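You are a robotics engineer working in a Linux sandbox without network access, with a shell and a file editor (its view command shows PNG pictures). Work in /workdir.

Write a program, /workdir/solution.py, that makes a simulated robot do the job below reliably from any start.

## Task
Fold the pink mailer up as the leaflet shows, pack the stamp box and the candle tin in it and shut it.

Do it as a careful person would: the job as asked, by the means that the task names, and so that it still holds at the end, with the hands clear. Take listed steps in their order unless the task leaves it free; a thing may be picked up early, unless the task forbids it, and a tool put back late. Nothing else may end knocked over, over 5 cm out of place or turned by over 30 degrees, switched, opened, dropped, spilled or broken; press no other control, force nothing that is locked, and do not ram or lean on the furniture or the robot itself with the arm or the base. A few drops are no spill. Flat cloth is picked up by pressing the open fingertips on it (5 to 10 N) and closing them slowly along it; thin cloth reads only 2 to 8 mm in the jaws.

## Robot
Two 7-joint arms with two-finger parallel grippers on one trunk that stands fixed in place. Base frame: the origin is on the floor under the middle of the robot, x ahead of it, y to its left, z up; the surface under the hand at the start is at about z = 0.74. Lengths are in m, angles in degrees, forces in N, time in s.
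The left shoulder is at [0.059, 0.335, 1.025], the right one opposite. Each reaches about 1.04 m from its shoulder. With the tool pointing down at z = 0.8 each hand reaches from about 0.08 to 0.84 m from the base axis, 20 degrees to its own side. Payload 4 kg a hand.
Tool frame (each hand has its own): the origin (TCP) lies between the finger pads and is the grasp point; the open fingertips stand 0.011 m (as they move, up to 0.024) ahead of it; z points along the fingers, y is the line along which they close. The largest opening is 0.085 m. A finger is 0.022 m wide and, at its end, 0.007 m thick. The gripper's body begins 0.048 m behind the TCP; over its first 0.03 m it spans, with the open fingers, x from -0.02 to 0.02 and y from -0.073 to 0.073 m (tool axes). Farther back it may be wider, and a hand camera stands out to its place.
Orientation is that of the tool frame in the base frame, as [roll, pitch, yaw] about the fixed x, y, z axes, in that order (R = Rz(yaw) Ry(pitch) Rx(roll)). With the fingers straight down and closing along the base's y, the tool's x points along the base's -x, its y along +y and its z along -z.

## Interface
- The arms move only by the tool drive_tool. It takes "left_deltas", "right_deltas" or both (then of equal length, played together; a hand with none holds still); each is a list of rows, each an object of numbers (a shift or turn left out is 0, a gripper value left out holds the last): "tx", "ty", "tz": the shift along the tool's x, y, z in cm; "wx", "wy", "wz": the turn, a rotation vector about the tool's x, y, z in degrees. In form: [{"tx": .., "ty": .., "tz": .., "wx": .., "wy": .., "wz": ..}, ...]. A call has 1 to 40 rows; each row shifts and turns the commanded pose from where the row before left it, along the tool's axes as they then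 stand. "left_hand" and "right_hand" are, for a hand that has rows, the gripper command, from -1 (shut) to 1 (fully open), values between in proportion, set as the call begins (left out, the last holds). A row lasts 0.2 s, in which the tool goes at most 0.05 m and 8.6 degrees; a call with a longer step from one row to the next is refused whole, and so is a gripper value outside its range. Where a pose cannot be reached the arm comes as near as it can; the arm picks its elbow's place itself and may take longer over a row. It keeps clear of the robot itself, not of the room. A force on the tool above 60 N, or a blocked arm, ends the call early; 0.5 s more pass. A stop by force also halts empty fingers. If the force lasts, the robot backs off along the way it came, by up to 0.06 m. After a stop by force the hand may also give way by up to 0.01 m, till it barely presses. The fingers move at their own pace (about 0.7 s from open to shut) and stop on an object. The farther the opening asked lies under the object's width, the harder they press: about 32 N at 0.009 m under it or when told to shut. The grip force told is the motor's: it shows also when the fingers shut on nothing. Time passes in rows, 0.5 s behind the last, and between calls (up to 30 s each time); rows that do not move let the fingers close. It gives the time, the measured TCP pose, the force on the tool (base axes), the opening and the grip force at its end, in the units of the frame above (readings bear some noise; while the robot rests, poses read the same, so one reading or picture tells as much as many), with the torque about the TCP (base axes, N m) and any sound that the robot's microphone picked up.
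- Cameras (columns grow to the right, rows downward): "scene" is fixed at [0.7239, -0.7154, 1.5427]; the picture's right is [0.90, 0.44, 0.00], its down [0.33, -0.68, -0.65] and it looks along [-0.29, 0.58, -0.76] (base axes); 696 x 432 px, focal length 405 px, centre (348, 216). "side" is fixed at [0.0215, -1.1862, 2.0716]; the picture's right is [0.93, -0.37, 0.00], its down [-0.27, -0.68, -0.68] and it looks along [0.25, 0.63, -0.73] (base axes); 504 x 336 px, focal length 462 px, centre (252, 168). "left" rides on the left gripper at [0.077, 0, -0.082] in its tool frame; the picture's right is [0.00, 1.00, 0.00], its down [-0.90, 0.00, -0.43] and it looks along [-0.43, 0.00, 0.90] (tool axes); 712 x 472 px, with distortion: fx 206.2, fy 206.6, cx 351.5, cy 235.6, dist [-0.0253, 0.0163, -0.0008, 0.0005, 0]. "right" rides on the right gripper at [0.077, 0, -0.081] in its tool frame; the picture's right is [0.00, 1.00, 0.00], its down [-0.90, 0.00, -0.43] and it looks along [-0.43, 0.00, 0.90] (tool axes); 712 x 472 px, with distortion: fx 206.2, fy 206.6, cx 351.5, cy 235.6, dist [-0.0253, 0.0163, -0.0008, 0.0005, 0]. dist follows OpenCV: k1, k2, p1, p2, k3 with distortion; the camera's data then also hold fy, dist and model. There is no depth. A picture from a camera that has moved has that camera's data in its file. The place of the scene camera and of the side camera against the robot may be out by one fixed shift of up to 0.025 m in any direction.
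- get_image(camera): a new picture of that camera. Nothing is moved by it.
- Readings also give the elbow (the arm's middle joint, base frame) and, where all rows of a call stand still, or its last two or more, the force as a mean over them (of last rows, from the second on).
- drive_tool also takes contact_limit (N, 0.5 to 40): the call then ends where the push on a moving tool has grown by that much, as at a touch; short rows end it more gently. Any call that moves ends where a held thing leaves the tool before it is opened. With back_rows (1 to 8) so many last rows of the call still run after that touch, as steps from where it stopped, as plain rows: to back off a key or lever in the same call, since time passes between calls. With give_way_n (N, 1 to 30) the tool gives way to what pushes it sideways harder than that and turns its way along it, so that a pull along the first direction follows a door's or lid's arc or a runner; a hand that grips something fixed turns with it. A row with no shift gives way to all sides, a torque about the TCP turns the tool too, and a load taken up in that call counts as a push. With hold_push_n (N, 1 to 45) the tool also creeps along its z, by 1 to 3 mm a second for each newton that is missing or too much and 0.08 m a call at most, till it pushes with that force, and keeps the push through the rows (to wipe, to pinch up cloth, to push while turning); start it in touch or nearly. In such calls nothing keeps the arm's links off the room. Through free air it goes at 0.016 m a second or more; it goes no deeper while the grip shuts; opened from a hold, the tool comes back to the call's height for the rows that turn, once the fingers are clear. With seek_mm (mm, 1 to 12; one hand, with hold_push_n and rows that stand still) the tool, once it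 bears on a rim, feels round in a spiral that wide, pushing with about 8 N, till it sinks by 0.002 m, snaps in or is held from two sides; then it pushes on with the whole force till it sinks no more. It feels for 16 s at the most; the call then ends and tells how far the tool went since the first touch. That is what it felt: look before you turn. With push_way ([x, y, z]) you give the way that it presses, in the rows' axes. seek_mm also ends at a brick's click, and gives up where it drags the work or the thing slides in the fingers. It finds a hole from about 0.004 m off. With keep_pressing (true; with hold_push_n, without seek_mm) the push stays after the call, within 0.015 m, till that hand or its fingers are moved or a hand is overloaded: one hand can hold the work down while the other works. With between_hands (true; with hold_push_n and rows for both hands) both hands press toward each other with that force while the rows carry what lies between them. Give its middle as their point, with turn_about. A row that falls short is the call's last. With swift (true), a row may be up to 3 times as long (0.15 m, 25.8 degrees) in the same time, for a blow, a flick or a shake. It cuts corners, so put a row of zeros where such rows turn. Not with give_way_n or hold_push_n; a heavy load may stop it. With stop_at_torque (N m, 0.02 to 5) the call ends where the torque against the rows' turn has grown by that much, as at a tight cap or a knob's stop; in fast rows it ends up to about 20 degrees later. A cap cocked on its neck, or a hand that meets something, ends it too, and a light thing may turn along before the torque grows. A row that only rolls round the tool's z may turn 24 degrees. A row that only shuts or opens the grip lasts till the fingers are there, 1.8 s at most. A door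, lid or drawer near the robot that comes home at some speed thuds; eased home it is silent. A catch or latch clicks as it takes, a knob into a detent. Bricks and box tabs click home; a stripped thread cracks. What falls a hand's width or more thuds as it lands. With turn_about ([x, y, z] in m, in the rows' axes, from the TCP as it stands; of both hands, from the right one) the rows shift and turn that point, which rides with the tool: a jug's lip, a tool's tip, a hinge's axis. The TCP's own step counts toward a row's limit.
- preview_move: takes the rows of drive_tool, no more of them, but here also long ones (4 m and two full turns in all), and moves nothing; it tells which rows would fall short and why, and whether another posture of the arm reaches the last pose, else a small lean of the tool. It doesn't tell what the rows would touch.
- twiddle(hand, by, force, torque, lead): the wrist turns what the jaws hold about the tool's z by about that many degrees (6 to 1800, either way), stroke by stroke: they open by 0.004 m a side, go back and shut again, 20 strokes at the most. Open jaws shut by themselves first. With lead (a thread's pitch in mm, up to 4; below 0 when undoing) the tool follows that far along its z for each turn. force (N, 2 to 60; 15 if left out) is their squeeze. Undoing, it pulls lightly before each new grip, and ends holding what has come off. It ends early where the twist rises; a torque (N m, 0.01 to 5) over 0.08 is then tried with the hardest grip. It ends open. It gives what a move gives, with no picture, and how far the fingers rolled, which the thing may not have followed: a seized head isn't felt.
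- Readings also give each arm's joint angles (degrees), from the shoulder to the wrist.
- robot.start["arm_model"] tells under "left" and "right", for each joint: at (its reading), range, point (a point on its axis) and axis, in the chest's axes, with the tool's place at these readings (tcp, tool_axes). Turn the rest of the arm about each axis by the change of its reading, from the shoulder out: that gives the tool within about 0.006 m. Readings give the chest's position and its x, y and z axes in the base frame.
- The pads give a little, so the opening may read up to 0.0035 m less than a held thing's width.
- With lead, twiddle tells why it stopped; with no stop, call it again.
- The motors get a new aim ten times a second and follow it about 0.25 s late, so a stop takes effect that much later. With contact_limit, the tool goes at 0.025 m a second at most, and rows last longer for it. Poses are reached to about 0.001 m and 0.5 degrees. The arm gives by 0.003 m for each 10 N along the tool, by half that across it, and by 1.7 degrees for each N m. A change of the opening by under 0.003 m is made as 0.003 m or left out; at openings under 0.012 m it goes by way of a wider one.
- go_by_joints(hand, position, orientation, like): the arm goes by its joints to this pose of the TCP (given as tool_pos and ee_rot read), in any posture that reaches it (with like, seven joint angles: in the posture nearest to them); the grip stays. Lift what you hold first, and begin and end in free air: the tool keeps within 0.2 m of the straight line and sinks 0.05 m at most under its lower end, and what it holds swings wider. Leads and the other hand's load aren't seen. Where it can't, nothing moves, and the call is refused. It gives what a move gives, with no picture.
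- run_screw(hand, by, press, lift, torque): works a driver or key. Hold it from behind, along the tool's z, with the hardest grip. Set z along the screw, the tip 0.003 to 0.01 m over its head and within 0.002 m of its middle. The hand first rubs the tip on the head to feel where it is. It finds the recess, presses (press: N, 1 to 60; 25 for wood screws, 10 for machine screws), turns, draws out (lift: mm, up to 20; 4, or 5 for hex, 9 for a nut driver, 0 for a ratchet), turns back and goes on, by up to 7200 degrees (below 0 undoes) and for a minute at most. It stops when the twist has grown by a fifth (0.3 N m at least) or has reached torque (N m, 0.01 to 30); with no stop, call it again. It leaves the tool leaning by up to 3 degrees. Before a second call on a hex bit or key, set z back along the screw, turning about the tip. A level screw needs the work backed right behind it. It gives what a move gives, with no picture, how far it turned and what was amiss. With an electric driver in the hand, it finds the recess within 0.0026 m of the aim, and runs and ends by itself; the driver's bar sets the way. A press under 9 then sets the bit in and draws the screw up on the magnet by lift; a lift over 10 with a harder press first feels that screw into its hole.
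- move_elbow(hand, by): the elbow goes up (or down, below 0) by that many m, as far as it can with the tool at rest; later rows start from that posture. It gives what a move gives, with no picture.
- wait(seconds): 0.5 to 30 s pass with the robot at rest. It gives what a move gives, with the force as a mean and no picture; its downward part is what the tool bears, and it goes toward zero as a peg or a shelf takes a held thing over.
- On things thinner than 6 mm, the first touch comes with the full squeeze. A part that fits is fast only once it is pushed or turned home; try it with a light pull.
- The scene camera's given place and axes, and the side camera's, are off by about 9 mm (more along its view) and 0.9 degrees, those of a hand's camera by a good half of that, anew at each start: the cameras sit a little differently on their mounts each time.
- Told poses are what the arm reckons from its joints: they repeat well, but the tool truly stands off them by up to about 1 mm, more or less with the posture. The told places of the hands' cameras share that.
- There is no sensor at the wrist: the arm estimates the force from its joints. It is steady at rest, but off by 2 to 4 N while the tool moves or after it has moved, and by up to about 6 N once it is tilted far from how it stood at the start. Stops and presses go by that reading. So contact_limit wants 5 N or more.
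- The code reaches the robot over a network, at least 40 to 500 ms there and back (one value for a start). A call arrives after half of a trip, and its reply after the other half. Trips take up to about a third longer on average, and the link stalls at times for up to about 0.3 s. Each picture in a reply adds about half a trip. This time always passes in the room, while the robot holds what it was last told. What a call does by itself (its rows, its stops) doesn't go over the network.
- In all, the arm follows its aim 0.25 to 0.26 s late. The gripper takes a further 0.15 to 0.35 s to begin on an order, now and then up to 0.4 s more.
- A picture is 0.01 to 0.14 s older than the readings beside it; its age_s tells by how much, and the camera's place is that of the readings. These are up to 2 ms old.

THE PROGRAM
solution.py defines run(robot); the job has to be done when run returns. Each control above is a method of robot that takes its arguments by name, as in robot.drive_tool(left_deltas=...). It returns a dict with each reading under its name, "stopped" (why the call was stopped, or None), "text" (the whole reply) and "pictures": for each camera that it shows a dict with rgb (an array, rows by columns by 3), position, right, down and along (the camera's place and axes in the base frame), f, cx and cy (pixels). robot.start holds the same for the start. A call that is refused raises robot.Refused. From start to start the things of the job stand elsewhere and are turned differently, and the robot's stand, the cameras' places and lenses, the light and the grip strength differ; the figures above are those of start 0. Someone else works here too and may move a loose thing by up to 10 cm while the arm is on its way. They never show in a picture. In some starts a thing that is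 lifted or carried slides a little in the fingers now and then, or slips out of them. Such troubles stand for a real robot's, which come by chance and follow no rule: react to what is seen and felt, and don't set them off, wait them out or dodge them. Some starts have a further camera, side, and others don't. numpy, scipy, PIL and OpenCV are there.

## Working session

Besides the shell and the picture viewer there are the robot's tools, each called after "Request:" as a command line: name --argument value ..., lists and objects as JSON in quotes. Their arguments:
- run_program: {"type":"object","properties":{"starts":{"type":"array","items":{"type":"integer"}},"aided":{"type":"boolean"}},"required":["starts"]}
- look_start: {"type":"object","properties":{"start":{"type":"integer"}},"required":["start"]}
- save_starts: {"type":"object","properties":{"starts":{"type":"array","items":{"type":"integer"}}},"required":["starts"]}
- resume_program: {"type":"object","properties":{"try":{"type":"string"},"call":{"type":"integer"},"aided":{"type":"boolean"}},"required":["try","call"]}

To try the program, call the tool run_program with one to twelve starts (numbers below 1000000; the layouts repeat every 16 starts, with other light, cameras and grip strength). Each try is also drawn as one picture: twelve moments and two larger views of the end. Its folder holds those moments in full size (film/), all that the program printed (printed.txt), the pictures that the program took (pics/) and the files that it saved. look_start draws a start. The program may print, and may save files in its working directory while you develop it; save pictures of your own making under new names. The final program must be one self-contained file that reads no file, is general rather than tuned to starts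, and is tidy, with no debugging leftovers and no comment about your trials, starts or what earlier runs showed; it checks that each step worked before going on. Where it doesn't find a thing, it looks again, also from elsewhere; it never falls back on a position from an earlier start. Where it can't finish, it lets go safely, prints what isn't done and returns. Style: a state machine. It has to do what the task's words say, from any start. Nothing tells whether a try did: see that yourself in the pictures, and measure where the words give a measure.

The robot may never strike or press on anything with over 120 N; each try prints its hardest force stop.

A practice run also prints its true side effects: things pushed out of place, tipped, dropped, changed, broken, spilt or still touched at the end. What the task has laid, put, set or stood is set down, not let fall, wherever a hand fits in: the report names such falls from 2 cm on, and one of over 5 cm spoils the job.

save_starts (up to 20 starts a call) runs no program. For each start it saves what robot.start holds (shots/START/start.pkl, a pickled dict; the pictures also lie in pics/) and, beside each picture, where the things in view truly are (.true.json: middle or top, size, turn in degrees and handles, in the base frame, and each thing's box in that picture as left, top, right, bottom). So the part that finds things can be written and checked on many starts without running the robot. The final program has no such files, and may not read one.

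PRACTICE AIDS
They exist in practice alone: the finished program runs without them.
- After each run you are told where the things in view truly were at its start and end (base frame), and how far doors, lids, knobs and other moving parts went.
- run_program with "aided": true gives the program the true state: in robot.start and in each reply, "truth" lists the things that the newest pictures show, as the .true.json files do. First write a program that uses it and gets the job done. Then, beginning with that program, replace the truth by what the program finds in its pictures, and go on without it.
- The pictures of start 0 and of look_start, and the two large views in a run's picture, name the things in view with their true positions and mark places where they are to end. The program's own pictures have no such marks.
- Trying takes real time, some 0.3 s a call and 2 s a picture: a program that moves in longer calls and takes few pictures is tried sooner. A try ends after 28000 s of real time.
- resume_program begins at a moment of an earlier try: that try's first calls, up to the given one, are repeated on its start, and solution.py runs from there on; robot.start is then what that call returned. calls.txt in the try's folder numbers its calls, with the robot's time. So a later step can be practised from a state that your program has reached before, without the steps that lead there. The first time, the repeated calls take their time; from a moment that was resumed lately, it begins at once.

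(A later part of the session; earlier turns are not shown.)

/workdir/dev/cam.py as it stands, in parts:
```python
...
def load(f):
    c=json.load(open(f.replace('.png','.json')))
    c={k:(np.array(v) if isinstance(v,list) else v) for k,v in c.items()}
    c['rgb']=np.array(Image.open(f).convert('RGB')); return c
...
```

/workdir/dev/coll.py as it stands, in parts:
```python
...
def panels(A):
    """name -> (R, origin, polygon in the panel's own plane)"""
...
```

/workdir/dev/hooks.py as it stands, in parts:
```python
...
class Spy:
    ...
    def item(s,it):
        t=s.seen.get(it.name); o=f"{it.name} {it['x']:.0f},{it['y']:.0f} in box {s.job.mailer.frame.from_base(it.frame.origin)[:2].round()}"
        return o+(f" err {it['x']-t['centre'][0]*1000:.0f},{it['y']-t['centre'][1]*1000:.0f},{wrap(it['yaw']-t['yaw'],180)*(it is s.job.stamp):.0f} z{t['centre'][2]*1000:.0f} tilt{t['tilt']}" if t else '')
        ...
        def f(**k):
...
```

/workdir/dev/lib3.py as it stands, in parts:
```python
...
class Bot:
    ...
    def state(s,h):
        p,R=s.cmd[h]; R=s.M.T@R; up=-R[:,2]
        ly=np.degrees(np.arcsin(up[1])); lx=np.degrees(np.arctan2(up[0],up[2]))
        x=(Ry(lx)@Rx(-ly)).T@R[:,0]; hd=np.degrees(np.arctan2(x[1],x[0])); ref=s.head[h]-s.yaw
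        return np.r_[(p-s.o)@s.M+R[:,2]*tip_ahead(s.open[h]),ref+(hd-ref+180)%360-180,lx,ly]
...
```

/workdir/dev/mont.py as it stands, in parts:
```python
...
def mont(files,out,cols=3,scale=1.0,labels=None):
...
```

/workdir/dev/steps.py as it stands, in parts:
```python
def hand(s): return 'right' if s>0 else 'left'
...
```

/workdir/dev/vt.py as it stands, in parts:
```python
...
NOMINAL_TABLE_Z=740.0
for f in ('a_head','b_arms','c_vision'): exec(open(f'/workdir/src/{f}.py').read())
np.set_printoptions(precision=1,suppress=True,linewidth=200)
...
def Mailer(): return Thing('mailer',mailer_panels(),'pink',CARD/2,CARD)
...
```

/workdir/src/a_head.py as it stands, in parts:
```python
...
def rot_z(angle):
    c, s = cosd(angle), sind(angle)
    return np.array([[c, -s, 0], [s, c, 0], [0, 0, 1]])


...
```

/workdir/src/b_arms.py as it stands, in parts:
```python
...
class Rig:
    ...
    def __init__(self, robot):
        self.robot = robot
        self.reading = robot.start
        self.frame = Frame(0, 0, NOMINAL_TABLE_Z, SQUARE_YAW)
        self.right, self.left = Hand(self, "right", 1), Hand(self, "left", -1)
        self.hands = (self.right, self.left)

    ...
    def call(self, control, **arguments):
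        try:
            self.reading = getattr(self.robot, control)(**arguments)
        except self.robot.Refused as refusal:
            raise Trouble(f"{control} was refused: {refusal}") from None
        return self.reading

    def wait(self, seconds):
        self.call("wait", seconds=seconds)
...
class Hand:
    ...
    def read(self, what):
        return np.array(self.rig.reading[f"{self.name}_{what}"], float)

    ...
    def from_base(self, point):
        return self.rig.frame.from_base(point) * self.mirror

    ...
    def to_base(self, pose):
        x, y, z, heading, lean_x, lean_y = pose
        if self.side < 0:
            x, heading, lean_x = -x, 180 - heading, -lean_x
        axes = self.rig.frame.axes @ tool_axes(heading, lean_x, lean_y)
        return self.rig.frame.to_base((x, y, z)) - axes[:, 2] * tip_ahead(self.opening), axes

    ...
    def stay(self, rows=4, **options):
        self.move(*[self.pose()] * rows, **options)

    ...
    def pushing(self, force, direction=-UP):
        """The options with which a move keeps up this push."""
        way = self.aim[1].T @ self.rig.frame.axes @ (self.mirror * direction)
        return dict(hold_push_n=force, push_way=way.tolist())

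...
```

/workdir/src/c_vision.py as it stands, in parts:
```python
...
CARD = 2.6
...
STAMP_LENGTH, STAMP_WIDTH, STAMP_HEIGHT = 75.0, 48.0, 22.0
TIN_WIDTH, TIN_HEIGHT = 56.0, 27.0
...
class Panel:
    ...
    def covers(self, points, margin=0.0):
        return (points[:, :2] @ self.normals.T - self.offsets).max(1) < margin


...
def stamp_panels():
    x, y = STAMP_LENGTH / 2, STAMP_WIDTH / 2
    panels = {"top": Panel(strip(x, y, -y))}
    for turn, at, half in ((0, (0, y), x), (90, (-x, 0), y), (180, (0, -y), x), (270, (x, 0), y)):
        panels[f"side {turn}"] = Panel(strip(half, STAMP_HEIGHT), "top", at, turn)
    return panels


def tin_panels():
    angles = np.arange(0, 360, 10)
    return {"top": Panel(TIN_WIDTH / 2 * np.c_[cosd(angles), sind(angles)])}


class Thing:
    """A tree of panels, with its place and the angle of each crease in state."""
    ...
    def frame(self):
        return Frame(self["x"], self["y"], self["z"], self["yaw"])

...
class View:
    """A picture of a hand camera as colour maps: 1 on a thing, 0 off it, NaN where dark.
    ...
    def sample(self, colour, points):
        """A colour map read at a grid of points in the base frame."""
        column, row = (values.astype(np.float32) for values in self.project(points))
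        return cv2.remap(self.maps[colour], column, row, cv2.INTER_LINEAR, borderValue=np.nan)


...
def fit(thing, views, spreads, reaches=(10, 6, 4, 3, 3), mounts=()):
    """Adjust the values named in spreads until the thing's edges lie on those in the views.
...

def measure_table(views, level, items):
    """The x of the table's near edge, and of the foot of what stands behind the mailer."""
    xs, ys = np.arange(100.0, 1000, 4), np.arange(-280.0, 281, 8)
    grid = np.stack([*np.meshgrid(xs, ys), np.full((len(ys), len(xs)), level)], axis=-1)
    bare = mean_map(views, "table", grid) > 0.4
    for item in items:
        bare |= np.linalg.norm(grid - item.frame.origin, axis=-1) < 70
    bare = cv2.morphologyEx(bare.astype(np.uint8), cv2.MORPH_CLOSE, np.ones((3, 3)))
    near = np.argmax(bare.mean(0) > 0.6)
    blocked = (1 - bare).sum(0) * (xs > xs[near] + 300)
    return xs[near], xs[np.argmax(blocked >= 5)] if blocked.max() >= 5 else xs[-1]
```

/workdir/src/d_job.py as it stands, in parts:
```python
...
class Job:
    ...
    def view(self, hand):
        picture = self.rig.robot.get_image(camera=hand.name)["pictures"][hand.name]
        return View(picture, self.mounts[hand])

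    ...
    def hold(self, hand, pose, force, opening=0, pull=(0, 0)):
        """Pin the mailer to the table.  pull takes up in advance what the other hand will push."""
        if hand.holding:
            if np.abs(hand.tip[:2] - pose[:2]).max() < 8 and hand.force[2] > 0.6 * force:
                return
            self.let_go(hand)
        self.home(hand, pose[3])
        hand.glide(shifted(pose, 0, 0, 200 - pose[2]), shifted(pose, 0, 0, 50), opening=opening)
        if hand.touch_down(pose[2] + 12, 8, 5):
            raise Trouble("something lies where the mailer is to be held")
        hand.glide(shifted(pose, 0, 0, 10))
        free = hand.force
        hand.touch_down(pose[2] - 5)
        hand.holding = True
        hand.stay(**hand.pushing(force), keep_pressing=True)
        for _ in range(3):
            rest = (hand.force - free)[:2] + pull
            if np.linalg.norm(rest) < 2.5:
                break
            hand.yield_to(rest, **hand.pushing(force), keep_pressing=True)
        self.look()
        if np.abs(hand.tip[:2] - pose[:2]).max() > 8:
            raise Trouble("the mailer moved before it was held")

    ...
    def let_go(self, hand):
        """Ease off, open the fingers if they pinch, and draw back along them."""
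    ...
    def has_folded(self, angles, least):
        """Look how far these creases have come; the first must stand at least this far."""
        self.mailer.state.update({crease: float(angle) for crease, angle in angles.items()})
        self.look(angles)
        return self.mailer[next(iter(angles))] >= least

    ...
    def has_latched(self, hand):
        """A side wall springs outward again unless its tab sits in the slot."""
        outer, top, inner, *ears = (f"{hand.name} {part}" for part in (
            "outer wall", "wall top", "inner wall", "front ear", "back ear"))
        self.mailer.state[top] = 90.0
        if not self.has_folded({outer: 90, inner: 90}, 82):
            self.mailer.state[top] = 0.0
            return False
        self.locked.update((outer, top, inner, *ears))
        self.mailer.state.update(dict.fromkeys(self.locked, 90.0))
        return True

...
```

```bash
cd /workdir; grep -n "def roll" -A28 dev/steps.py; grep -n "def wall_hold" -A14 dev/steps.py; ls runs/040_start1 runs/040_start1/film runs/040_start1/pics
```

```text
98:def roll(b,s,w=46,r=42,y=-5):
99-    h=hand(s); head=box_head(s)
100-    Q=lambda x,z,w=w: (s*(x+w/2),y,z,head,0,0)      # x = inner pad's face
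101-    b.mv(h,[Q(195,170),Q(195,92)],w=w,free=True)
102-    b.mv(h,[Q(160,96),Q(130,102)],step=10); b.st('a',h)
103-    b.mv(h,[Q(100,106)],step=10); b.st('b',h)
104-    A=lambda a: Q(90+6.5-r*sind(a),65+r*cosd(a))
105-    b.mv(h,[A(15),A(30),A(45)],step=8); b.st('45',h)
106-    b.mv(h,[A(60),A(75),Q(97-w,66)],step=8); b.look('scene',h); b.st('90',h)
107-    b.mv(h,[Q(97-w,48)],step=8); b.st('down',h)
108-    b.mv(h,[Q(97-w,28)],step=8); b.look('scene',h); b.st('down',h)
109-    for ww in (34,22):
110-        b.mv(h,[Q(96-ww,26,ww)]*3,w=ww); b.st(f'w{ww}',h)
111-    b.mv(h,[Q(90,24,0)]*6,w=0); b.look('scene',h); b.st('shut',h); log(b.last['text'][-300:])
112-def nudge(b,s):
113-    h=hand(s); head=box_head(s); Q=lambda y,z:(s*35,y,z,head,0,0)
114-    travel(b,h,Q(-92,110),150,w=0); b.mv(h,[Q(-92,48)],free=True)
115-    b.mv(h,[Q(-62,48)],step=8); b.wait(2); b.st('front in',h)
116-    b.mv(h,[Q(-85,48),Q(-85,100),Q(0,250),Q(120,250),Q(120,192)],free=True)
117-    b.mv(h,[Q(52,192)],step=12); b.wait(2); b.look('scene',h); b.st('back in',h)
118-    b.mv(h,[Q(90,192),Q(90,250)],step=20,free=True); b.mv(h,[(s*180,0,250,head,0,0)],free=True); b.look('scene',h); b.st('nudged')
119:def roll(b,s,w=46,r=42,y=24,lean=-34):
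120-    h=hand(s); head=box_head(s)
121-    Q=lambda x,z,w=w: (s*(x+w/2),y,z+5,head,0,lean)      # x = inner pad's face
122-    b.mv(h,[Q(195,170),Q(195,92)],w=w,free=True)
123-    b.mv(h,[Q(160,96),Q(130,102),Q(100,106)],step=14); b.st('b',h)
124-    A=lambda a: Q(90+6.5-r*sind(a),65+r*cosd(a))
125-    b.mv(h,[A(15),A(30),A(45),A(60),A(75),Q(97-w,66)],step=10); b.st('90',h)
126-    b.mv(h,[Q(97-w,24)],step=8); b.st('down',h)
127-    for ww in (34,22):
128-        b.mv(h,[Q(96-ww,22,ww)]*3,w=ww); b.st(f'w{ww}',h)
129-    b.mv(h,[Q(90,20,0)]*6,w=0); b.look('scene',h); b.st('shut',h)
130-    for k in range(3):
131-        r=b.drive(**{h+'_deltas':[{}]*8},hold_push_n=40,push_way=way(b,h,(0,0,-1))); b.sync(h); b.st('press',h)
132-        if 'click' in r['text']: break
133-    relax(b,h)
134-def relax(b,h):
135-    for i in range(3):
136-        f=np.array(b.last[h+'_ft_force']); R=b.pose(h)[1]
137-        if np.linalg.norm(f)<5: break
138-        b.drive(**{h+'_deltas':[row(np.zeros(3),R,f/2.6/2,R)]*2+[{}]}); b.st('relax',h)
139-    b.sync(h)
140-def jump(b,h,q,like):
141-    R=b.M@tool(*q[3:]); p=b.o+b.M@np.array(q[:3],float)-R[:,2]*tip_ahead(b.open[h])
142-    b.last=b.r.go_by_joints(hand=h,position=list(p/1000),orientation=list(Rot.from_matrix(R).as_euler('xyz',degrees=True)),like=like); b.note(b.last); b.n+=1
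143-    b.sync(h); b.head[h]=q[3]+b.yaw; b.st('jump',h,j=True)
144-def item(b,name):
145-    t=b.T[name]; return (np.array(t['centre'])*1000-b.o)@b.M,t['yaw']-b.yaw
146-def pack(b,s,name,W,X,zt):
147-    h=hand(s); c,yaw=item(b,name); bh=box_head(s)
159:def wall_hold(b,s,y=-15):
160-    h=hand(s); Q=lambda z:(s*90,y-(z-36)*.3,z,box_head(s),0,-25)
161-    travel(b,h,Q(110),130,w=28); b.mv(h,[Q(38)],step=25,free=True); b.mv(h,[Q(38)]*5,w=0)
162-    b.drive(**{h+'_deltas':[{}]*4},hold_push_n=12,push_way=way(b,h,(0,0,-1)),keep_pressing=True); b.sync(h); b.st('wall hold',h)
163-def wall_let(b,s):
164-    h=hand(s); relax(b,h); q=b.state(h); b.mv(h,[q]*4,w=28); b.mv(h,[q+[0,-25,90,0,0,0]],step=25,free=True)
165-SIDE=[-11,61,-5,98,99,-89,-21]
166-def flap_fold(b,s,top=125):
167-    h=hand(s); Q=lambda a,x=55,r=32:(s*x,52.5-r*sind(a),164.3+r*cosd(a),hd(s,a),s*90,0)
168-    home(b,h,hd(s,0),x=260,y=0,z=240); b.mv(h,[Q(0,200)],free=True); b.mv(h,[Q(0,120)],w=30,free=True); b.mv(h,[Q(0)],step=20,free=True); b.mv(h,[Q(0)]*5,w=0); b.st('flap pinch',h,j=True)
169-    b.mv(h,[Q(a) for a in range(0,top+1,25)]); b.st('flap',h,j=True)
170-    b.mv(h,[Q(a) for a in (100,80,65)]); b.mv(h,[Q(65)]*4,w=30); b.mv(h,[Q(65,170)],free=True); b.look('scene',h); b.st('flap done')
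171-def wing(b,s,w=46,end=18):
172-    h=hand(s); Q=lambda x,y,w=w:(s*x,y+w/2,125,hd(s,180),s*90,0)       # y = front pad's face
173-    b.mv(h,[Q(190,72)+np.array([0,0,60,0,0,0]),Q(190,72)],w=w,free=True); b.mv(h,[Q(120,72)],free=True)
runs/040_start1:
calls.txt
data.pkl
film
film.png
log.txt
pics
printed.txt
snaps.json
solution.py
trace.txt

runs/040_start1/film:
00_0s.png
01_51s.png
02_88s.png
03_134s.png
04_199s.png
05_285s.png
06_353s.png
07_485s.png
08_679s.png
09_891s.png
10_989s.png
11_1124s.png

runs/040_start1/pics:
483_right.json
483_right.png
498_right.json
498_right.png
519_right.json
519_right.png
532_left.json
532_left.png
549_left.json
549_left.png
572_left.json
572_left.png
595_left.json
595_left.png
```

```bash
cd /workdir; grep -n -i "press\|click\|shut" runs/031_start7/log.txt runs/031_start7/printed.txt runs/032_start7/log.txt runs/032_start7/printed.txt 2>/dev/null | cut -c1-260 | head -40; grep -c heard runs/040_start1/trace.txt; grep -i "click" -r runs/03[0-5]*/calls.txt runs/040*/calls.txt | cut -c1-200 | head
```

```text
runs/031_start7/log.txt:10:[25] shut r:[89.6 21.5 26.1] F[-2.1 -0.8  3.6] w10.9 | B=88 lfe=91 rfe=90 lbe=92 rbe=90 ro=90 rt=54 li=22 ri=124 | at [-1.  0.] -91.0 
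runs/031_start7/log.txt:11:[26] press r:[89.9 23.  20.5] F[ 4.2 -6.1 28.4] w9.3 | B=88 lfe=91 rfe=90 lbe=92 rbe=90 ro=90 rt=60 li=22 ri=120 | at [-1.  0.] -91.0 
runs/031_start7/log.txt:12:[27] press r:[90.4 24.7 12.7] F[ 4.8 -5.7 35.5] w9.3 | B=88 lfe=91 rfe=90 lbe=92 rbe=90 ro=90 rt=62 li=22 ri=118 | at [-1.  0.] -91.0 
runs/031_start7/log.txt:13:[28] press r:[90.1 24.8 11.2] F[ 5.6 -5.  38.2] w9.6 | B=88 lfe=91 rfe=90 lbe=92 rbe=90 ro=90 rt=74 li=22 ri=106 | at [-1.  0.] -91.0 
runs/031_start7/log.txt:14:   TEXT heard: click
runs/031_start7/log.txt:15:   SOUND click
runs/031_start7/log.txt:16:[29] press r:[90.2 24.7 10. ] F[ 5.4 -5.8 38.5] w9.6 | B=88 lfe=91 rfe=90 lbe=92 rbe=90 ro=90 rt=83 li=22 ri=97 | at [-1.  0.] -91.0 
runs/032_start7/log.txt:17:[35] shut l:[-90.2  23.9  25.3] F[ 3.1 -0.9  0.6] w9.6 | lfe=90 rfe=89 lbe=90 rbe=89 lo=90 ro=90 lt=57 rt=86 li=122 ri=95 | at [-0. -1.] -91.0 
runs/032_start7/log.txt:18:[36] press l:[-89.7  26.2  14.1] F[-2.3 -8.7 36.4] w9.6 | lfe=90 rfe=89 lbe=90 rbe=89 lo=90 ro=90 lt=76 rt=85 li=104 ri=95 | at [-0.  0.] -91.0 
runs/032_start7/log.txt:19:   TEXT heard: click
runs/032_start7/log.txt:20:   SOUND click
runs/032_start7/log.txt:21:[37] press l:[-89.4  26.3  12. ] F[ -3.6 -10.3  41.3] w9.6 | lfe=89 rfe=89 lbe=89 rbe=89 lo=90 ro=90 lt=90 rt=85 li=91 ri=95 | at [ 1. -1.] -91.0 
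0
```

View /workdir/runs/040_start1/pics/532_left.png

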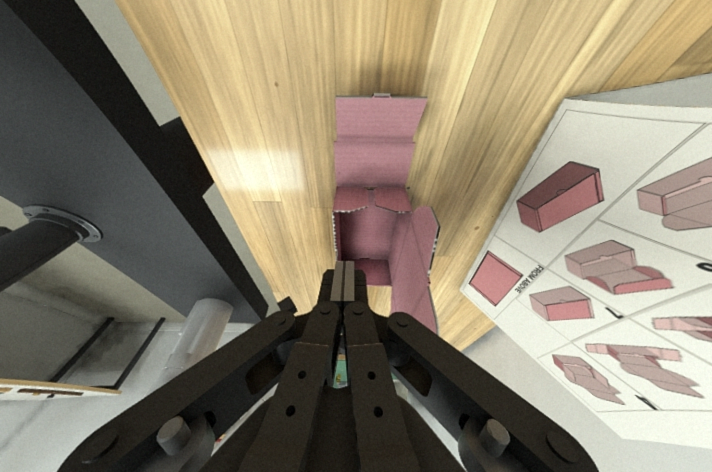

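```bash
cd /workdir; grep -n "SOUND" dev/*.py | head -3; python3 - <<'E'
p='src/d_job.py'; s=open(p).read()
s=s.replace("""        for _ in range(3):
            hand.stay(12, **hand.pushing(40))
        self.let_go(hand)
""","""        self.rig.clicks = 0
        for _ in range(14):
            hand.stay(12, **hand.pushing(44))
            if self.rig.clicks:
                hand.stay(24, **hand.pushing(44))
                break
        self.let_go(hand)
""")
s=s.replace('''        """A side wall springs outward again unless its tab sits in the slot."""''','''        """The tab has clicked into its slot, and the side wall stays upright."""''')
s=s.replace("if not self.has_folded({outer: 90, inner: 90}, 82):","if not (self.has_folded({outer: 90, inner: 90}, 82) and self.rig.clicks):")
open(p,'w').write(s)
p='src/b_arms.py'; s=open(p).read()
s=s.replace("""        self.reading = robot.start
""","""        self.reading = robot.start
        self.clicks = 0
""")
s=s.replace("""from None
        return self.reading
""","""from None
        self.clicks += "heard: click" in self.reading["text"]
        return self.reading
""")
open(p,'w').write(s)
E
dev/mk from=040_start1:448 tries=2; grep -n "^4[4-5][0-9]" runs/040_start1/calls.txt | head -3 | cut -c1-150; head -3 runs/040_start1/calls.txt | cut -c1-150; wc -l runs/040_start1/calls.txt
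```

```text
dev/lib2.py:43:            if 'sound' in k or 'hear' in k: log('   SOUND',v)
dev/lib3.py:53:            if 'sound' in k or 'hear' in k: log('   SOUND',v)
dev/lib3_v1.py:53:            if 'sound' in k or 'hear' in k: log('   SOUND',v)
roll the right side wall
440:440 927.7 s wait
441:441 929.1 s drive_tool
442:442 931.4 s drive_tool
1 0.1 s get_image
2 0.3 s get_image
3 1.7 s drive_tool
541 runs/040_start1/calls.txt
```

Request:
resume_program --try "040_start1" --call 448 --aided true

```text
start 1: the program ran to its end; ended at 1276 s after 175 calls; force stops 0; side effects: none; picture: runs/041_start1/film.png
truly, at the start (base frame, m): pink mailer middle [0.435, -0.005, 0.741], turned -168.0 degrees; stamp box middle [0.44, -0.518, 0.751], turned 160.0 degrees; pink mailer inside top [0.436, -0.009, 0.743], turned -168.0 degrees; candle tin middle [0.352, 0.171, 0.753], turned -23.0 degrees; pink mailer tuck flap middle [0.485, -0.242, 0.741], turned to -0.0 degrees (shut 90.0, open 0.0); pink mailer left front ear middle [0.528, 0.098, 0.741], turned to -0.0 degrees (shut 90.0, open 0.0); pink mailer front wall middle [0.418, 0.076, 0.741], turned to 0.0 degrees (shut 90.0, open 0.0); pink mailer lid middle [0.469, -0.166, 0.741], turned to -0.0 degrees (shut 90.0, open 0.0); pink mailer left outer wall middle [0.557, 0.021, 0.741], turned to -0.0 degrees (shut 90.0, open 0.0); pink mailer left wall top middle [0.591, 0.028, 0.741], turned to -0.0 degrees (shut 90.0, open 0.0); pink mailer right lid wing middle [0.366, -0.188, 0.741], turned to 0.0 degrees (shut 90.0, open 0.0); pink mailer left inner wall middle [0.624, 0.035, 0.741], turned to -0.0 degrees (shut 90.0, open 0.0); pink mailer left lid wing middle [0.571, -0.144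, 0.741], turned to 0.0 degrees (shut 90.0, open 0.0); pink mailer left back ear middle [0.562, -0.062, 0.741], turned to 0.0 degrees (shut 90.0, open 0.0); pink mailer right front ear middle [0.308, 0.051, 0.741], turned to -0.0 degrees (shut 90.0, open 0.0); pink mailer back wall middle [0.452, -0.087, 0.741], turned to -0.0 degrees (shut 90.0, open 0.0)
truly, at the end (base frame, m): pink mailer middle [0.49, -0.005, 0.741], turned -90.0 degrees; stamp box middle [0.495, -0.058, 0.754], turned 179.0 degrees; pink mailer inside top [0.494, -0.005, 0.743], turned -90.0 degrees; candle tin middle [0.352, 0.42, 0.753], turned -22.0 degrees; pink mailer left lid wing middle [0.54, 0.1, 0.854], turned to 0.2 degrees (shut 90.0, open 0.0); pink mailer left wall top middle [0.489, 0.085, 0.805], turned to 87.1 degrees (shut 90.0, open 0.0); pink mailer left front ear middle [0.46, 0.085, 0.772], turned to 89.4 degrees (shut 90.0, open 0.0); pink mailer left outer wall middle [0.489, 0.088, 0.773], turned to 89.6 degrees (shut 90.0, open 0.0); pink mailer left inner wall middle [0.489, 0.081, 0.774], turned to 92.3 degrees (shut 90.0, open 0.0); pink mailer tuck flap middle [0.539, -0.005, 0.932], turned to 1.6 degrees (shut 90.0, open 0.0); pink mailer left back ear middle [0.518, 0.085, 0.772], turned to 89.4 degrees (shut 90.0, open 0.0); pink mailer lid middle [0.541, -0.005, 0.854], turned to 1.2 degrees (shut 90.0, open 0.0); pink mailer front wall middle [0.438, -0.006, 0.773], turned to 89.4 degrees (shut 90.0, open 0.0); pink mailer back wall middle [0.541, -0.005, 0.773], turned to 89.6 degrees (shut 90.0, open 0.0); pink mailer right lid wing middle [0.542, -0.11, 0.854], turned to 0.1 degrees (shut 90.0, open 0.0); pink mailer right wall top middle [0.49, -0.095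, 0.805], turned to 88.3 degrees (shut 90.0, open 0.0)
truly, parts that move: pink mailer tuck flap turns from 90 (shut) to 0 (open) degrees: -0 at the start, -0 to 1.6 on the way, 1.6 at the end; pink mailer left front ear turns from 90 (shut) to 0 (open) degrees: -0 at the start, -0 to 92.6 on the way, 89.4 at the end; pink mailer front wall turns from 90 (shut) to 0 (open) degrees: 0 at the start, 0 to 89.4 on the way, 89.4 at the end; pink mailer lid turns from 90 (shut) to 0 (open) degrees: -0 at the start, -0 to 1.5 on the way, 1.2 at the end; pink mailer left outer wall turns from 90 (shut) to 0 (open) degrees: -0 at the start, -1.4 to 90.5 on the way, 89.6 at the end; pink mailer left wall top turns from 90 (shut) to 0 (open) degrees: -0 at the start, -3.4 to 88.6 on the way, 87.1 at the end; pink mailer right lid wing turns from 90 (shut) to 0 (open) degrees: 0 at the start, 0 to 0.1 on the way, 0.1 at the end; pink mailer left inner wall turns from 90 (shut) to 0 (open) degrees: -0 at the start, -0 to 140.4 on the way, 92.3 at the end
```

```bash
cd /workdir; dev/l 041 17; grep -n heard runs/041_start1/trace.txt | cut -c1-220
```

```text
== /workdir/runs/041_start1
[448] 938s 17 roll the right side wall
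[467] 1 (129, 139) at 490,1,-89.6 err -1,0,0.4 F=88/89 B=89/89 lfe=101/93! rfe=92/89 lbe=91/92 rbe=89 ro=89 rt=90/90 li=31/34 ri=101
[467] 977s 18 raise the left side wall
[482] 1 (128, 151) at 491,1,-89.9 err -0,-0,0.1 F=88/89 B=89/89 lfe=91/93 rfe=90/90 lbe=89 rbe=90/90 ro=90/90 rt=90/90 li=31 ri=90/91
[499] 1 (157, 178) at 491,2,-89.7 err 0,-0,0.3 F=88/89 B=88/89 lfe=91 rfe=90/90 lbe=90 rbe=90/90 lo=47 ro=90/90 rt=90/90 li=27/28 ri=90/91
[499] 1038s 19 roll the left side wall
[518] 1 (115, 123) at 491,3,-89.9 err 0,-0,0.1 F=88/89 B=88/90 lfe=91 rfe=90/89 lbe=90 rbe=90/89 lo=90 ro=90/90 lt=90 rt=90/90 li=100/92 ri=90/91 lw=5/0
[518] 1080s 20 pack the stamp box
[528] 2 (267, 286) at 489,3,-89.7 err 0,1,0.3 F=88 B=89 lfe=90/89 rfe=90/89 lbe=90 rbe=90/89 lo=90/90 ro=90/90 lt=90/87 rt=90/88 li=90/92 ri=90/91
[533] item stamp box 439,-518 in box [521. -53.] err -1,0,-0 z751 tilt0
[535] item stamp box 439,-518 in box [520. -53.] err -1,0,-0 z751 tilt0
[550] 2 (266, 281) at 489,3,-89.7 err -1,1,0.3 F=88 B=89 lfe=90/89 rfe=90/89 lbe=90 rbe=90/89 lo=90/90 ro=90/90 lt=90/87 rt=90/88 li=90/92 ri=90/91
[555] item FAILED stamp box 494,-13 in box [16.  4.] err -1,-0,-20 z754 tilt0
[566] item stamp box 495,-13 in box [16.  6.] err 0,-0,-0 z754 tilt0
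[566] 1161s 21 shove the stamp box
[577] 2 (266, 283) at 489,-4,-89.4 err -1,0,0.6 F=88 B=89 lfe=90/89 rfe=90/89 lbe=90 rbe=90/89 lo=90/90 ro=90/90 lt=90/87 rt=90/88 li=90/92 ri=90/91
[582] item FAILED stamp box 495,-13 in box [9. 6.] err 0,39,1 z754 tilt0
[593] item FAILED stamp box 495,-13 in box [9. 6.] err 0,39,1 z754 tilt0
[593] TROUBLE2 the stamp box is not in sight
[593] 1217s 21 shove the stamp box
[607] 2 (266, 282) at 489,-5,-89.4 err -1,0,0.6 F=88 B=89 lfe=90/89 rfe=90/89 lbe=90 rbe=90/89 lo=90/90 ro=90/90 lt=90/87 rt=90/88 li=90/92 ri=90/91
[612] item FAILED stamp box 495,-13 in box [8. 6.] err 0,45,1 z754 tilt0
[623] item FAILED stamp box 495,-13 in box [8. 6.] err 0,45,1 z754 tilt0
[623] TROUBLE2 the stamp box is not in sight
GAVE UP
9:[457] 959s roll_side_wall r:[91 26 14] F[ 2 -9 45] w9.6 j[ 24 47 -25 123 113 42 34] | B=89 lfe=93 rfe=90 lbe=92 rbe=90 ro=90 rt=86 li=34 ri=95 | [1 2] 0   ['heard: click']
60:[508] 1061s roll_side_wall l:[92 26 15] F[ 9 -7 44] w9.6 j[ 24 47 -26 124 114 44 33] | lfe=90 rfe=89 lbe=90 rbe=89 lo=90 ro=90 lt=82 rt=90 li=98 ri=91 | [-2  1] -0   ['heard: click']
```

```bash
cd /workdir; ls runs/041_start1/pics | grep png | tr '\n' ' '; grep pic runs/041_start1/trace.txt | tr '\n' ' '; cat dev/mont.py dev/cam.py; dev/t 041 1 534 575 200
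```

```text
500_right.png 520_right.png 535_left.png 553_left.png 573_left.png 581_right.png 583_left.png 588_right.png 590_right.png 604_right.png 606_left.png 611_right.png 616_right.png 618_right.png 622_right.png 631_right.png 633_left.png 639_right.png 644_right.png 646_right.png 650_right.png 659_right.png 664_left.png 670_right.png 675_right.png 677_right.png 681_right.png [467] pic right [482] pic left [499] pic left [518] pic left [526] pic right [528] pic left [531] 1094s pick>find_item>home>jump r:[250 -40 250] F[-4 -1  0] w0.0 j[-23 20 -48 95 16 71 152] | F=89 B=90 T=2 lfe=89 lbe=89 lo=90 lt=87 rt=88 li=92 | [1 0] -0    [533] pic right [534] 1099s pick r:[521 -53  61] F[-3 -1  2] w85.1 j[-64 42 -53 120 65 36 127] | F=89 B=90 T=2 lfe=89 lbe=89 lo=90 lt=87 rt=88 li=92 | [1 0] -0    [535] pic right [536] 1100s pick r:[520 -53  41] F[-4 -1  2] w72.2 j[-62 44 -50 122 69 33 124] | F=89 B=90 T=2 lfe=89 lbe=89 lo=90 lt=87 rt=88 li=92 | [1 0] -0    [537] 1102s pick>touch_down r:[520 -53  11] F[-1 -1  2] w72.2 j[-59 47 -45 122 77 30 116] | F=89 B=90 T=2 lfe=89 lbe=89 lo=90 lt=87 rt=88 li=92 | [1 0] -0    [548] pic right [550] pic left [555] pic right [560] pic right [562] pic right [566] pic right [575] pic right [577] pic left [582] pic right [587] pic right [589] pic right [593] pic right [602] pic right [607] pic left [612] pic right [617] pic right [619] pic right [623] pic right import sys
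from PIL import Image, ImageDraw
def mont(files,out,cols=3,scale=1.0,labels=None):
    ims=[Image.open(f).convert('RGB') if isinstance(f,str) else f for f in files]
    ims=[i.resize((int(i.width*scale),int(i.height*scale)),Image.LANCZOS) for i in ims]
    w=max(i.width for i in ims);h=max(i.height for i in ims)
    rows=(len(ims)+cols-1)//cols
    M=Image.new('RGB',(w*cols,h*rows))
    d=ImageDraw.Draw(M)
    for k,i in enumerate(ims):
        M.paste(i,((k%cols)*w,(k//cols)*h))
        d.text(((k%cols)*w+3,(k//cols)*h+3),str(labels[k] if labels else (files[k][-30:] if isinstance(files[k],str) else k)),fill=(255,255,0))
    M.save(out)
if __name__=='__main__':
    mont(sys.argv[4:],sys.argv[1],int(sys.argv[2]),float(sys.argv[3]))
import numpy as np, cv2, json
from PIL import Image
def load(f):
    c=json.load(open(f.replace('.png','.json')))
    c={k:(np.array(v) if isinstance(v,list) else v) for k,v in c.items()}
    c['rgb']=np.array(Image.open(f).convert('RGB')); return c
def KD(c): return np.array([[c['f'],0,c['cx']],[0,c.get('fy',c['f']),c['cy']],[0,0,1.]]),np.array(c.get('dist',np.zeros(5)),float)
def Rc(c): return np.array([c['right'],c['down'],c['along']])
def ray(c,uv):
    K,D=KD(c); n=cv2.undistortPoints(np.array(uv,float).reshape(-1,1,2),K,D).reshape(-1,2)
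    return np.c_[n,np.ones(len(n))]@Rc(c)
def onz(c,uv,z):
    r=ray(c,uv); return c['position']+r*((z-c['position'][2])/r[:,2])[:,None]
def proj(c,P):
    K,D=KD(c); q=(np.array(P,float).reshape(-1,3)-c['position'])@Rc(c).T
    x=q[:,0]/q[:,2];y=q[:,1]/q[:,2];r2=x*x+y*y
    k=1+D[0]*r2+D[1]*r2*r2+D[4]*r2**3
    xd=x*k+2*D[2]*x*y+D[3]*(r2+2*x*x); yd=y*k+D[2]*(r2+2*y*y)+2*D[3]*x*y
    uv=np.c_[K[0,0]*xd+K[0,2],K[1,1]*yd+K[1,2]]
    uv[q[:,2]<=0]=-1e4
    return uv
def rect(c,o,u,v,ur,vr,res):
    us=np.arange(ur[0],ur[1],res); vs=np.arange(vr[1],vr[0],-res)
    U,V=np.meshgrid(us,vs); P=np.array(o)+U[...,None]*np.array(u)+V[...,None]*np.array(v)
    uv=proj(c,P).reshape(U.shape+(2,)).astype(np.float32)
    return cv2.remap(c['rgb'],uv[...,0],uv[...,1],cv2.INTER_CUBIC)
[534] 1099s pick r:[521 -53 61] F[-3 -1 2] w85.1 j[-64 42 -53 120 65 36 127] | F=89 B=90 T=2 lfe=89 lbe=89 lo=90 lt=87 rt=88 li=92 | [1 0] -0 
[535] pic right
[536] 1100s pick r:[520 -53 41] F[-4 -1 2] w72.2 j[-62 44 -50 122 69 33 124] | F=89 B=90 T=2 lfe=89 lbe=89 lo=90 lt=87 rt=88 li=92 | [1 0] -0 
[537] 1102s pick>touch_down r:[520 -53 11] F[-1 -1 2] w72.2 j[-59 47 -45 122 77 30 116] | F=89 B=90 T=2 lfe=89 lbe=89 lo=90 lt=87 rt=88 li=92 | [1 0] -0 
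[538] 1104s grip r:[521 -53 11] F[-2 1 3] w47.4 g9 j[-59 46 -46 123 77 30 116] | F=89 B=90 T=2 lfe=89 lbe=89 lo=90 lt=87 rt=88 li=92 | [1 0] -0 
[539] 1110s pack r:[16 3 95] F[-1 0 0] w47.4 g9 j[9 50 -57 94 60 61 94] | F=89 B=90 T=2 rfe=89 rbe=89 ro=90 lt=87 rt=88 li=92 ri=91 | [1 0] -0 
[540] 1111s pack r:[16 3 80] F[-1 -1 2] w47.4 g8 j[9 51 -56 95 61 59 93] | F=89 B=90 T=2 rfe=89 rbe=89 ro=90 lt=87 rt=88 li=92 ri=91 | [1 0] -0 
[541] 1116s set_down>touch_down r:[16 4 15] F[0 -1 2] w47.4 g9 j[12 57 -51 97 68 53 87] | F=89 B=90 lfe=89 rfe=89 lbe=89 rbe=89 lo=90 ro=90 rt=88 li=92 ri=91 | [1 1] -0 stopped in row 24 (right hand):
[542] 1118s grip r:[16 4 15] F[-1 -1 2] w54.8 j[12 57 -51 97 68 53 87] | F=89 B=90 lfe=89 rfe=89 lbe=89 rbe=89 lo=90 ro=90 rt=88 li=92 ri=91 | [1 1] -0 
[543] 1120s set_down r:[14 -5 124] F[-2 0 2] w54.8 j[9 47 -58 93 56 63 96] | F=89 B=90 T=2 rfe=89 rbe=89 ro=90 lt=87 rt=88 ri=91 | [1 1] -0 
[544] 1122s rise r:[15 -5 201] F[-2 -3 0] w54.8 j[7 42 -63 87 51 72 102] | F=89 B=90 T=2 lfe=89 rfe=89 ro=90 lt=87 rt=88 ri=91 | [1 1] -0 
[545] 1123s home r:[249 -40 250] F[-3 -1 2] w54.8 j[-37 36 -81 95 36 80 132] | F=89 B=90 T=2 lfe=89 lbe=89 lo=90 lt=87 rt=88 li=92 | [1 1] -0 
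[546] 1126s is_packed>look>home>jump r:[249 -40 250] F[-1 0 2] w54.8 j[-23 21 -48 95 16 71 152] | F=89 B=90 T=2 lfe=89 lbe=89 lo=90 lt=87 rt=88 li=92 | [1 1] -0 
[547] 1127s look r:[170 -70 189] F[-2 0 0] w0.0 j[-5 13 -42 117 26 43 127] | T=2 lfe=89 rfe=89 lbe=89 lo=90 ro=90 lt=87 rt=88 li=92 ri=91 | [1 1] -0 
[548] pic right
[549] 1128s look l:[170 -69 190] F[1 1 1] w0.0 j[-5 12 -41 117 25 43 128] | T=2 lfe=89 rfe=89 rbe=89 lo=90 ro=90 lt=87 rt=88 li=92 ri=91 | [1 1] -0 
[550] pic left
[551] 1129s rise r:[171 -70 200] F[-3 -1 1] w0.0 j[-6 12 -43 116 24 45 129] | T=2 lfe=89 rfe=89 lbe=89 lo=90 ro=90 lt=87 rt=88 li=92 ri=91 | [1 1] -0 
[552] 1130s home r:[249 -40 250] F[-2 -1 -1] w0.0 j[-23 20 -48 95 16 71 153] | F=89 B=90 T=2 lfe=89 lbe=89 lo=90 lt=87 rt=88 li=92 | [1 1] -0 
[553] 1131s is_packed>look_inside>home>jump r:[250 -40 250] F[-2 -1 -1] w0.0 j[-23 20 -48 95 16 71 152] | F=89 B=90 T=2 lfe=89 lbe=89 lo=90 lt=87 rt=88 li=92 | [1 1] -0 
[554] 1134s look_inside r:[20 -46 150] F[-2 -1 1] w0.0 j[15 39 -41 87 27 65 118] | F=89 B=90 T=2 rfe=89 rbe=89 ro=90 lt=87 rt=88 ri=91 | [1 1] -0 
[555] pic right
[556] 1136s rise r:[20 -45 199] F[-1 -1 -1] w0.0 j[14 36 -43 82 25 72 121] | F=89 T=2 lfe=89 rfe=89 lo=90 ro=90 lt=87 rt=88 ri=91 | [1 1] -0 
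[557] 1138s home r:[250 -39 251] F[-1 0 1] w0.0 j[-24 21 -48 95 16 72 152] | F=89 B=90 T=2 lfe=89 lbe=89 lo=90 lt=87 rt=88 li=92 | [1 1] -0 
[558] 1139s look_inside>find_item>home>jump r:[249 -40 249] F[-2 -1 3] w0.0 j[-23 21 -48 95 16 72 152] | F=89 B=90 T=2 lfe=89 lbe=89 lo=90 lt=87 rt=88 li=92 | [1 1] -0 
[559] 1141s find_item r:[42 -45 251] F[-3 -2 3] w0.0 j[10 32 -46 79 23 79 124] | F=89 T=2 lfe=89 rfe=89 lbe=89 lo=90 lt=87 rt=88 li=92 | [1 1] -0 
[560] pic right
[561] 1144s find_item r:[328 1 279] F[-3 -1 0] w0.0 j[-31 24 -48 85 18 79 163] | F=89 B=90 T=2 lfe=89 lbe=89 lo=90 lt=87 rt=88 li=92 | [1 1] -0 
[562] pic right
[563] 1145s home r:[250 -40 250] F[-2 1 2] w0.0 j[-24 21 -49 95 16 72 152] | F=89 B=90 T=2 lfe=89 lbe=89 lo=90 lt=87 rt=88 li=92 | [1 1] -0 
[564] 1160s look_inside>find_item>home>jump r:[250 -40 250] F[-1 0 0] w0.0 j[13 14 2 96 0 70 -101] | F=89 B=90 T=2 lfe=89 lbe=89 lo=90 lt=87 rt=88 li=92 | [1 1] -0 
[565] 1161s find_item r:[330 0 280] F[1 -1 0] w0.0 j[4 17 5 86 -2 76 -88] | F=89 B=90 T=2 lfe=89 lbe=89 lo=90 lt=87 rt=88 li=92 | [1 1] -0 
[566] pic right
[567] 1169s shove_stamp_box r:[-24 5 100] F[-2 -1 1] w0.0 j[18 48 -47 88 52 59 99] | F=89 B=90 T=2 lfe=89 lbe=89 lo=90 lt=87 rt=88 li=92 | [1 1] -0 
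[568] 1173s shove_stamp_box>touch_down r:[-24 5 12] F[-2 -1 1] w0.0 j[21 54 -41 92 59 50 92] | F=89 B=90 lfe=89 rfe=89 lbe=89 rbe=89 lo=90 ro=90 lt=87 li=92 ri=91 | [1 1] -0 
[569] 1175s shove_stamp_box r:[18 5 12] F[-2 -2 2] w0.0 j[16 52 -40 98 60 46 92] | F=89 B=90 lfe=89 rfe=89 lbe=89 rbe=89 lo=90 ro=90 rt=88 li=92 ri=91 | [7 1] -0 
[570] 1177s shove_stamp_box r:[12 5 120] F[-2 0 1] w0.0 j[12 44 -50 92 50 58 101] | F=89 B=90 T=2 rfe=89 ro=90 lt=87 rt=88 li=92 ri=91 | [7 1] -0 
[571] 1178s rise r:[12 5 200] F[-1 -2 2] w0.0 j[10 38 -54 85 44 68 108] | F=89 B=90 T=2 lfe=89 ro=90 lt=87 rt=88 li=92 ri=91 | [7 1] -0 
[572] 1180s home r:[251 -40 250] F[-1 -1 2] w0.0 j[-34 29 -69 94 27 76 141] | F=89 B=90 T=2 lfe=89 lbe=89 lo=90 lt=87 rt=88 li=92 | [7 1] -0 
[573] 1182s is_packed>look>home>jump r:[249 -40 250] F[-1 -1 2] w0.0 j[-23 21 -48 95 16 72 152] | F=89 B=90 T=2 lfe=89 lbe=89 lo=90 lt=87 rt=88 li=92 | [7 1] -0 
[574] 1183s look r:[171 -69 189] F[-3 0 3] w0.0 j[-4 13 -41 117 26 44 127] | T=2 lfe=89 rfe=89 rbe=89 lo=90 ro=90 lt=87 rt=88 li=92 ri=91 | [7 1] -0 
[575] pic right
```

```bash
cd /workdir; python3 - <<'E'
import sys; sys.path.insert(0,'dev')
from mont import mont; from PIL import Image
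F=[f'runs/041_start1/pics/{n}_right.png' for n in (611,616,639,644,650,631)]
mont([Image.open(f).crop((206,60,506,330)) for f in F],'/tmp/m.png',3,1.2,[f[-13:] for f in F])
E
```

```text
(no output)
```

View /tmp/m.png

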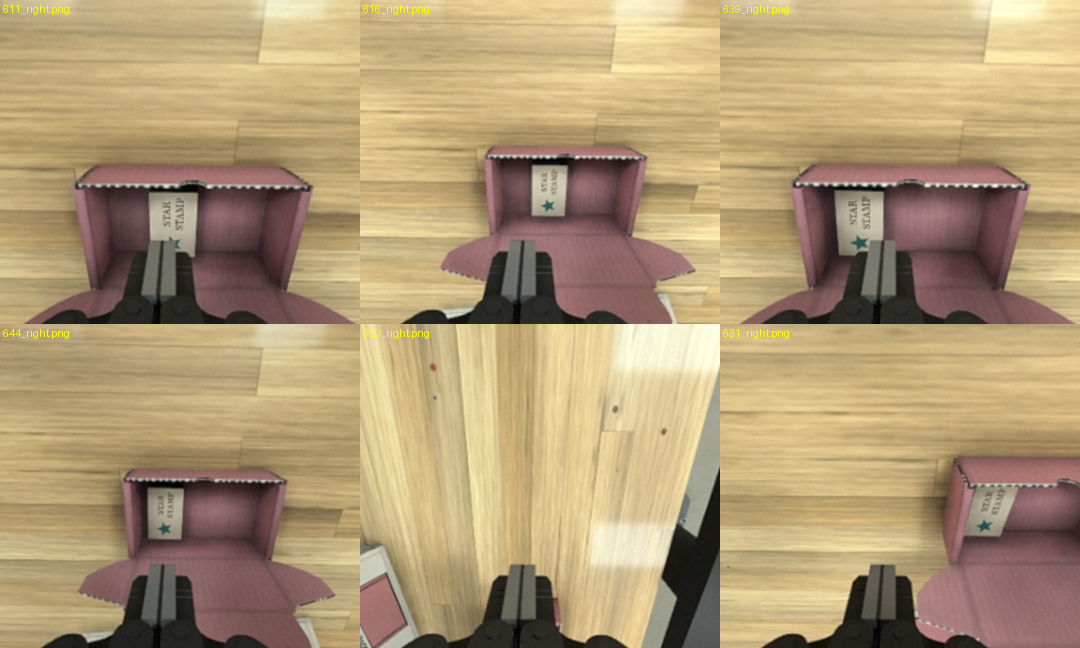

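```bash
cd /workdir; cat > /tmp/a.py <<'E'
exec(open('/workdir/dev/vt.py').read())
import pickle
D=pickle.load(open('/workdir/runs/041_start1/data.pkl','rb')); M=D['mounts'][0]
ims=[]
for n in (616,644):
    v=View(load(f'/workdir/runs/041_start1/pics/{n}_right.png'),M)
    c=lambda a:a[160:290,290:440]
    ims+=[Image.fromarray(c(v.picture['rgb']))]+[Image.fromarray((np.nan_to_num(c(v.maps[k]),nan=.5).clip(0,1)*255).astype(np.uint8)) for k in('pink','pale')]
    print(v.picture['rgb'][215,355 if n==616 else 335], v.maps['pink'][215,355 if n==616 else 335], v.maps['pale'][215,355 if n==616 else 335])
mont(ims,'/tmp/m.png',3,2)
E
python3 /tmp/a.py
```

```text
[213 204 179] 0.24156411 0.8387995
[165 157 141] 0.3045113 0.7950516
```

View /tmp/m.png

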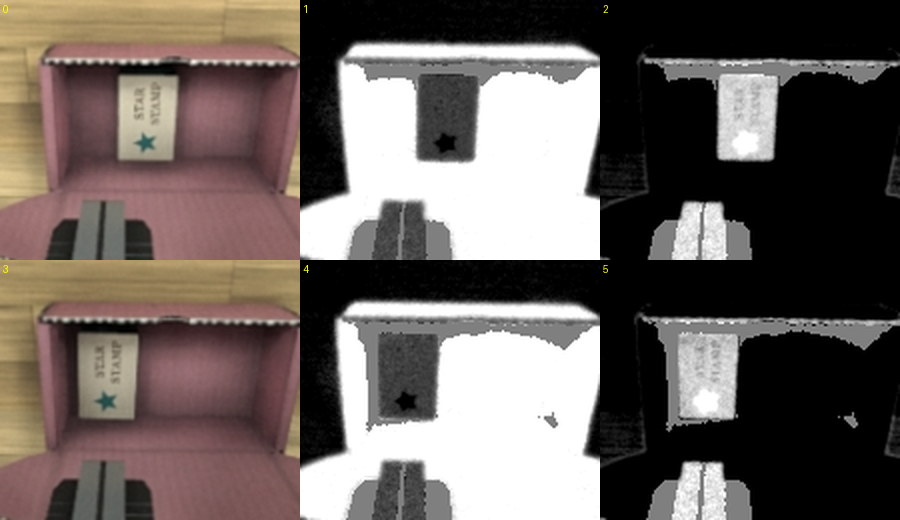

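```bash
cd /workdir; python3 - <<'E'
p='src/c_vision.py'; s=open(p).read()
s=s.replace('''def measure_table(''','''def locate_inside(item, view, frame, beside=None):
    """Look for an item on the mailer's floor, where shade hides its edges, by its whole top."""
    def grid(half_x, half_y):
        x, y = np.meshgrid(np.arange(-half_x, half_x + 1, 2.0), np.arange(-half_y, half_y + 1, 2.0))
        return np.dstack([x, y, np.full(x.shape, CARD + item.level)])

    def top(thing, points, margin=0.0):
        return thing.panels["top"].covers(points.reshape(-1, 3), margin).reshape(points.shape[:2])

    floor, patch = frame.to_base(grid(88, 48)), grid(50, 50)
    pale = np.nan_to_num(view.sample("pale", floor))
    if beside:
        pale[top(beside, beside.frame.from_base(floor), 2)] = 0
    best_score = 0.5
    for turn in range(0, 180, 6) if item.creases else [0]:
        face = top(item, patch @ rot_z(turn))
        kernel = (1.5 * face - 0.5 * top(item, patch @ rot_z(turn), 6)) / face.sum()
        scores = cv2.filter2D(pale, -1, kernel, borderType=cv2.BORDER_CONSTANT)
        if scores.max() > best_score:
            best_score = scores.max()
            x, y, _ = floor.reshape(-1, 3)[scores.argmax()]
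            item.state.update(x=x, y=y, yaw=frame.yaw + turn)
    return best_score > 0.5


def measure_table(''')
open(p,'w').write(s)
E
cat > /tmp/a.py <<'E'
exec(open('/workdir/dev/vt.py').read().replace("exec(open(f'/workdir/src/{f}.py').read())","exec(open(f'/workdir/src/{f}.py').read().replace('    return best_score > 0.5','    print(best_score); return best_score > 0.5'))"))
import pickle
D=pickle.load(open('/workdir/runs/041_start1/data.pkl','rb')); M=D['mounts'][0]
for n,k in ((616,560),(644,587),(675,617)):
    v=View(load(f'/workdir/runs/041_start1/pics/{n}_right.png'),M); P=[p for p in D['pics'] if p['n']==k][0]
    m=Mailer(); m.state.update(P['state']); st=Thing("stamp box", stamp_panels(), "pale", STAMP_HEIGHT, creases=-90.0); tin=Thing('t',tin_panels(),'pale',TIN_HEIGHT)
    t0=time.time(); print(locate_inside(st,v,m.frame),st['x'],st['y'],st['yaw'],P['truth']['stamp box']['centre'],locate_inside(tin,v,m.frame,st),time.time()-t0)
    sp={c:6 for c in m.creases if c not in P['locked']}; sp.update(x=20,y=20,yaw=8)
    print(fit(m,[v],sp),m['x'],m['y'],m['yaw'],P['truth']['pink mailer']['centre'],m['front wall'],m['back wall'],m['lid'])
E
python3 /tmp/a.py
```

```text
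0.8004881
0.5
True 493.34781434904056 -13.143153653391796 0.3187645400236647 [0.495, -0.013, 0.754] False 0.032872915267944336
(114, 128) 488.99604025955574 2.936907117758569 -90.09083052301217 [0.49, 0.002, 0.741] 85.61977586723754 89.04654877800003 2.2165704410005524
0.7829738
0.5
True 495.7149023346716 -51.93180667902313 0.5571886810873252 [0.495, -0.052, 0.754] False 0.026497602462768555
(109, 123) 488.80437783976987 -3.951769882948192 -89.91613993329956 [0.49, -0.004, 0.741] 86.38054251435919 88.4987269209398 2.611766910098045
0.7721015
0.5
True 494.00915804953127 -58.9372884687573 0.6464442797204981 [0.495, -0.058, 0.754] False 0.026493549346923828
(113, 127) 488.1271498078242 -4.858288503661039 -89.78650182645671 [0.49, -0.005, 0.741] 87.95112563299307 88.21264974049373 2.7844780103595865
```

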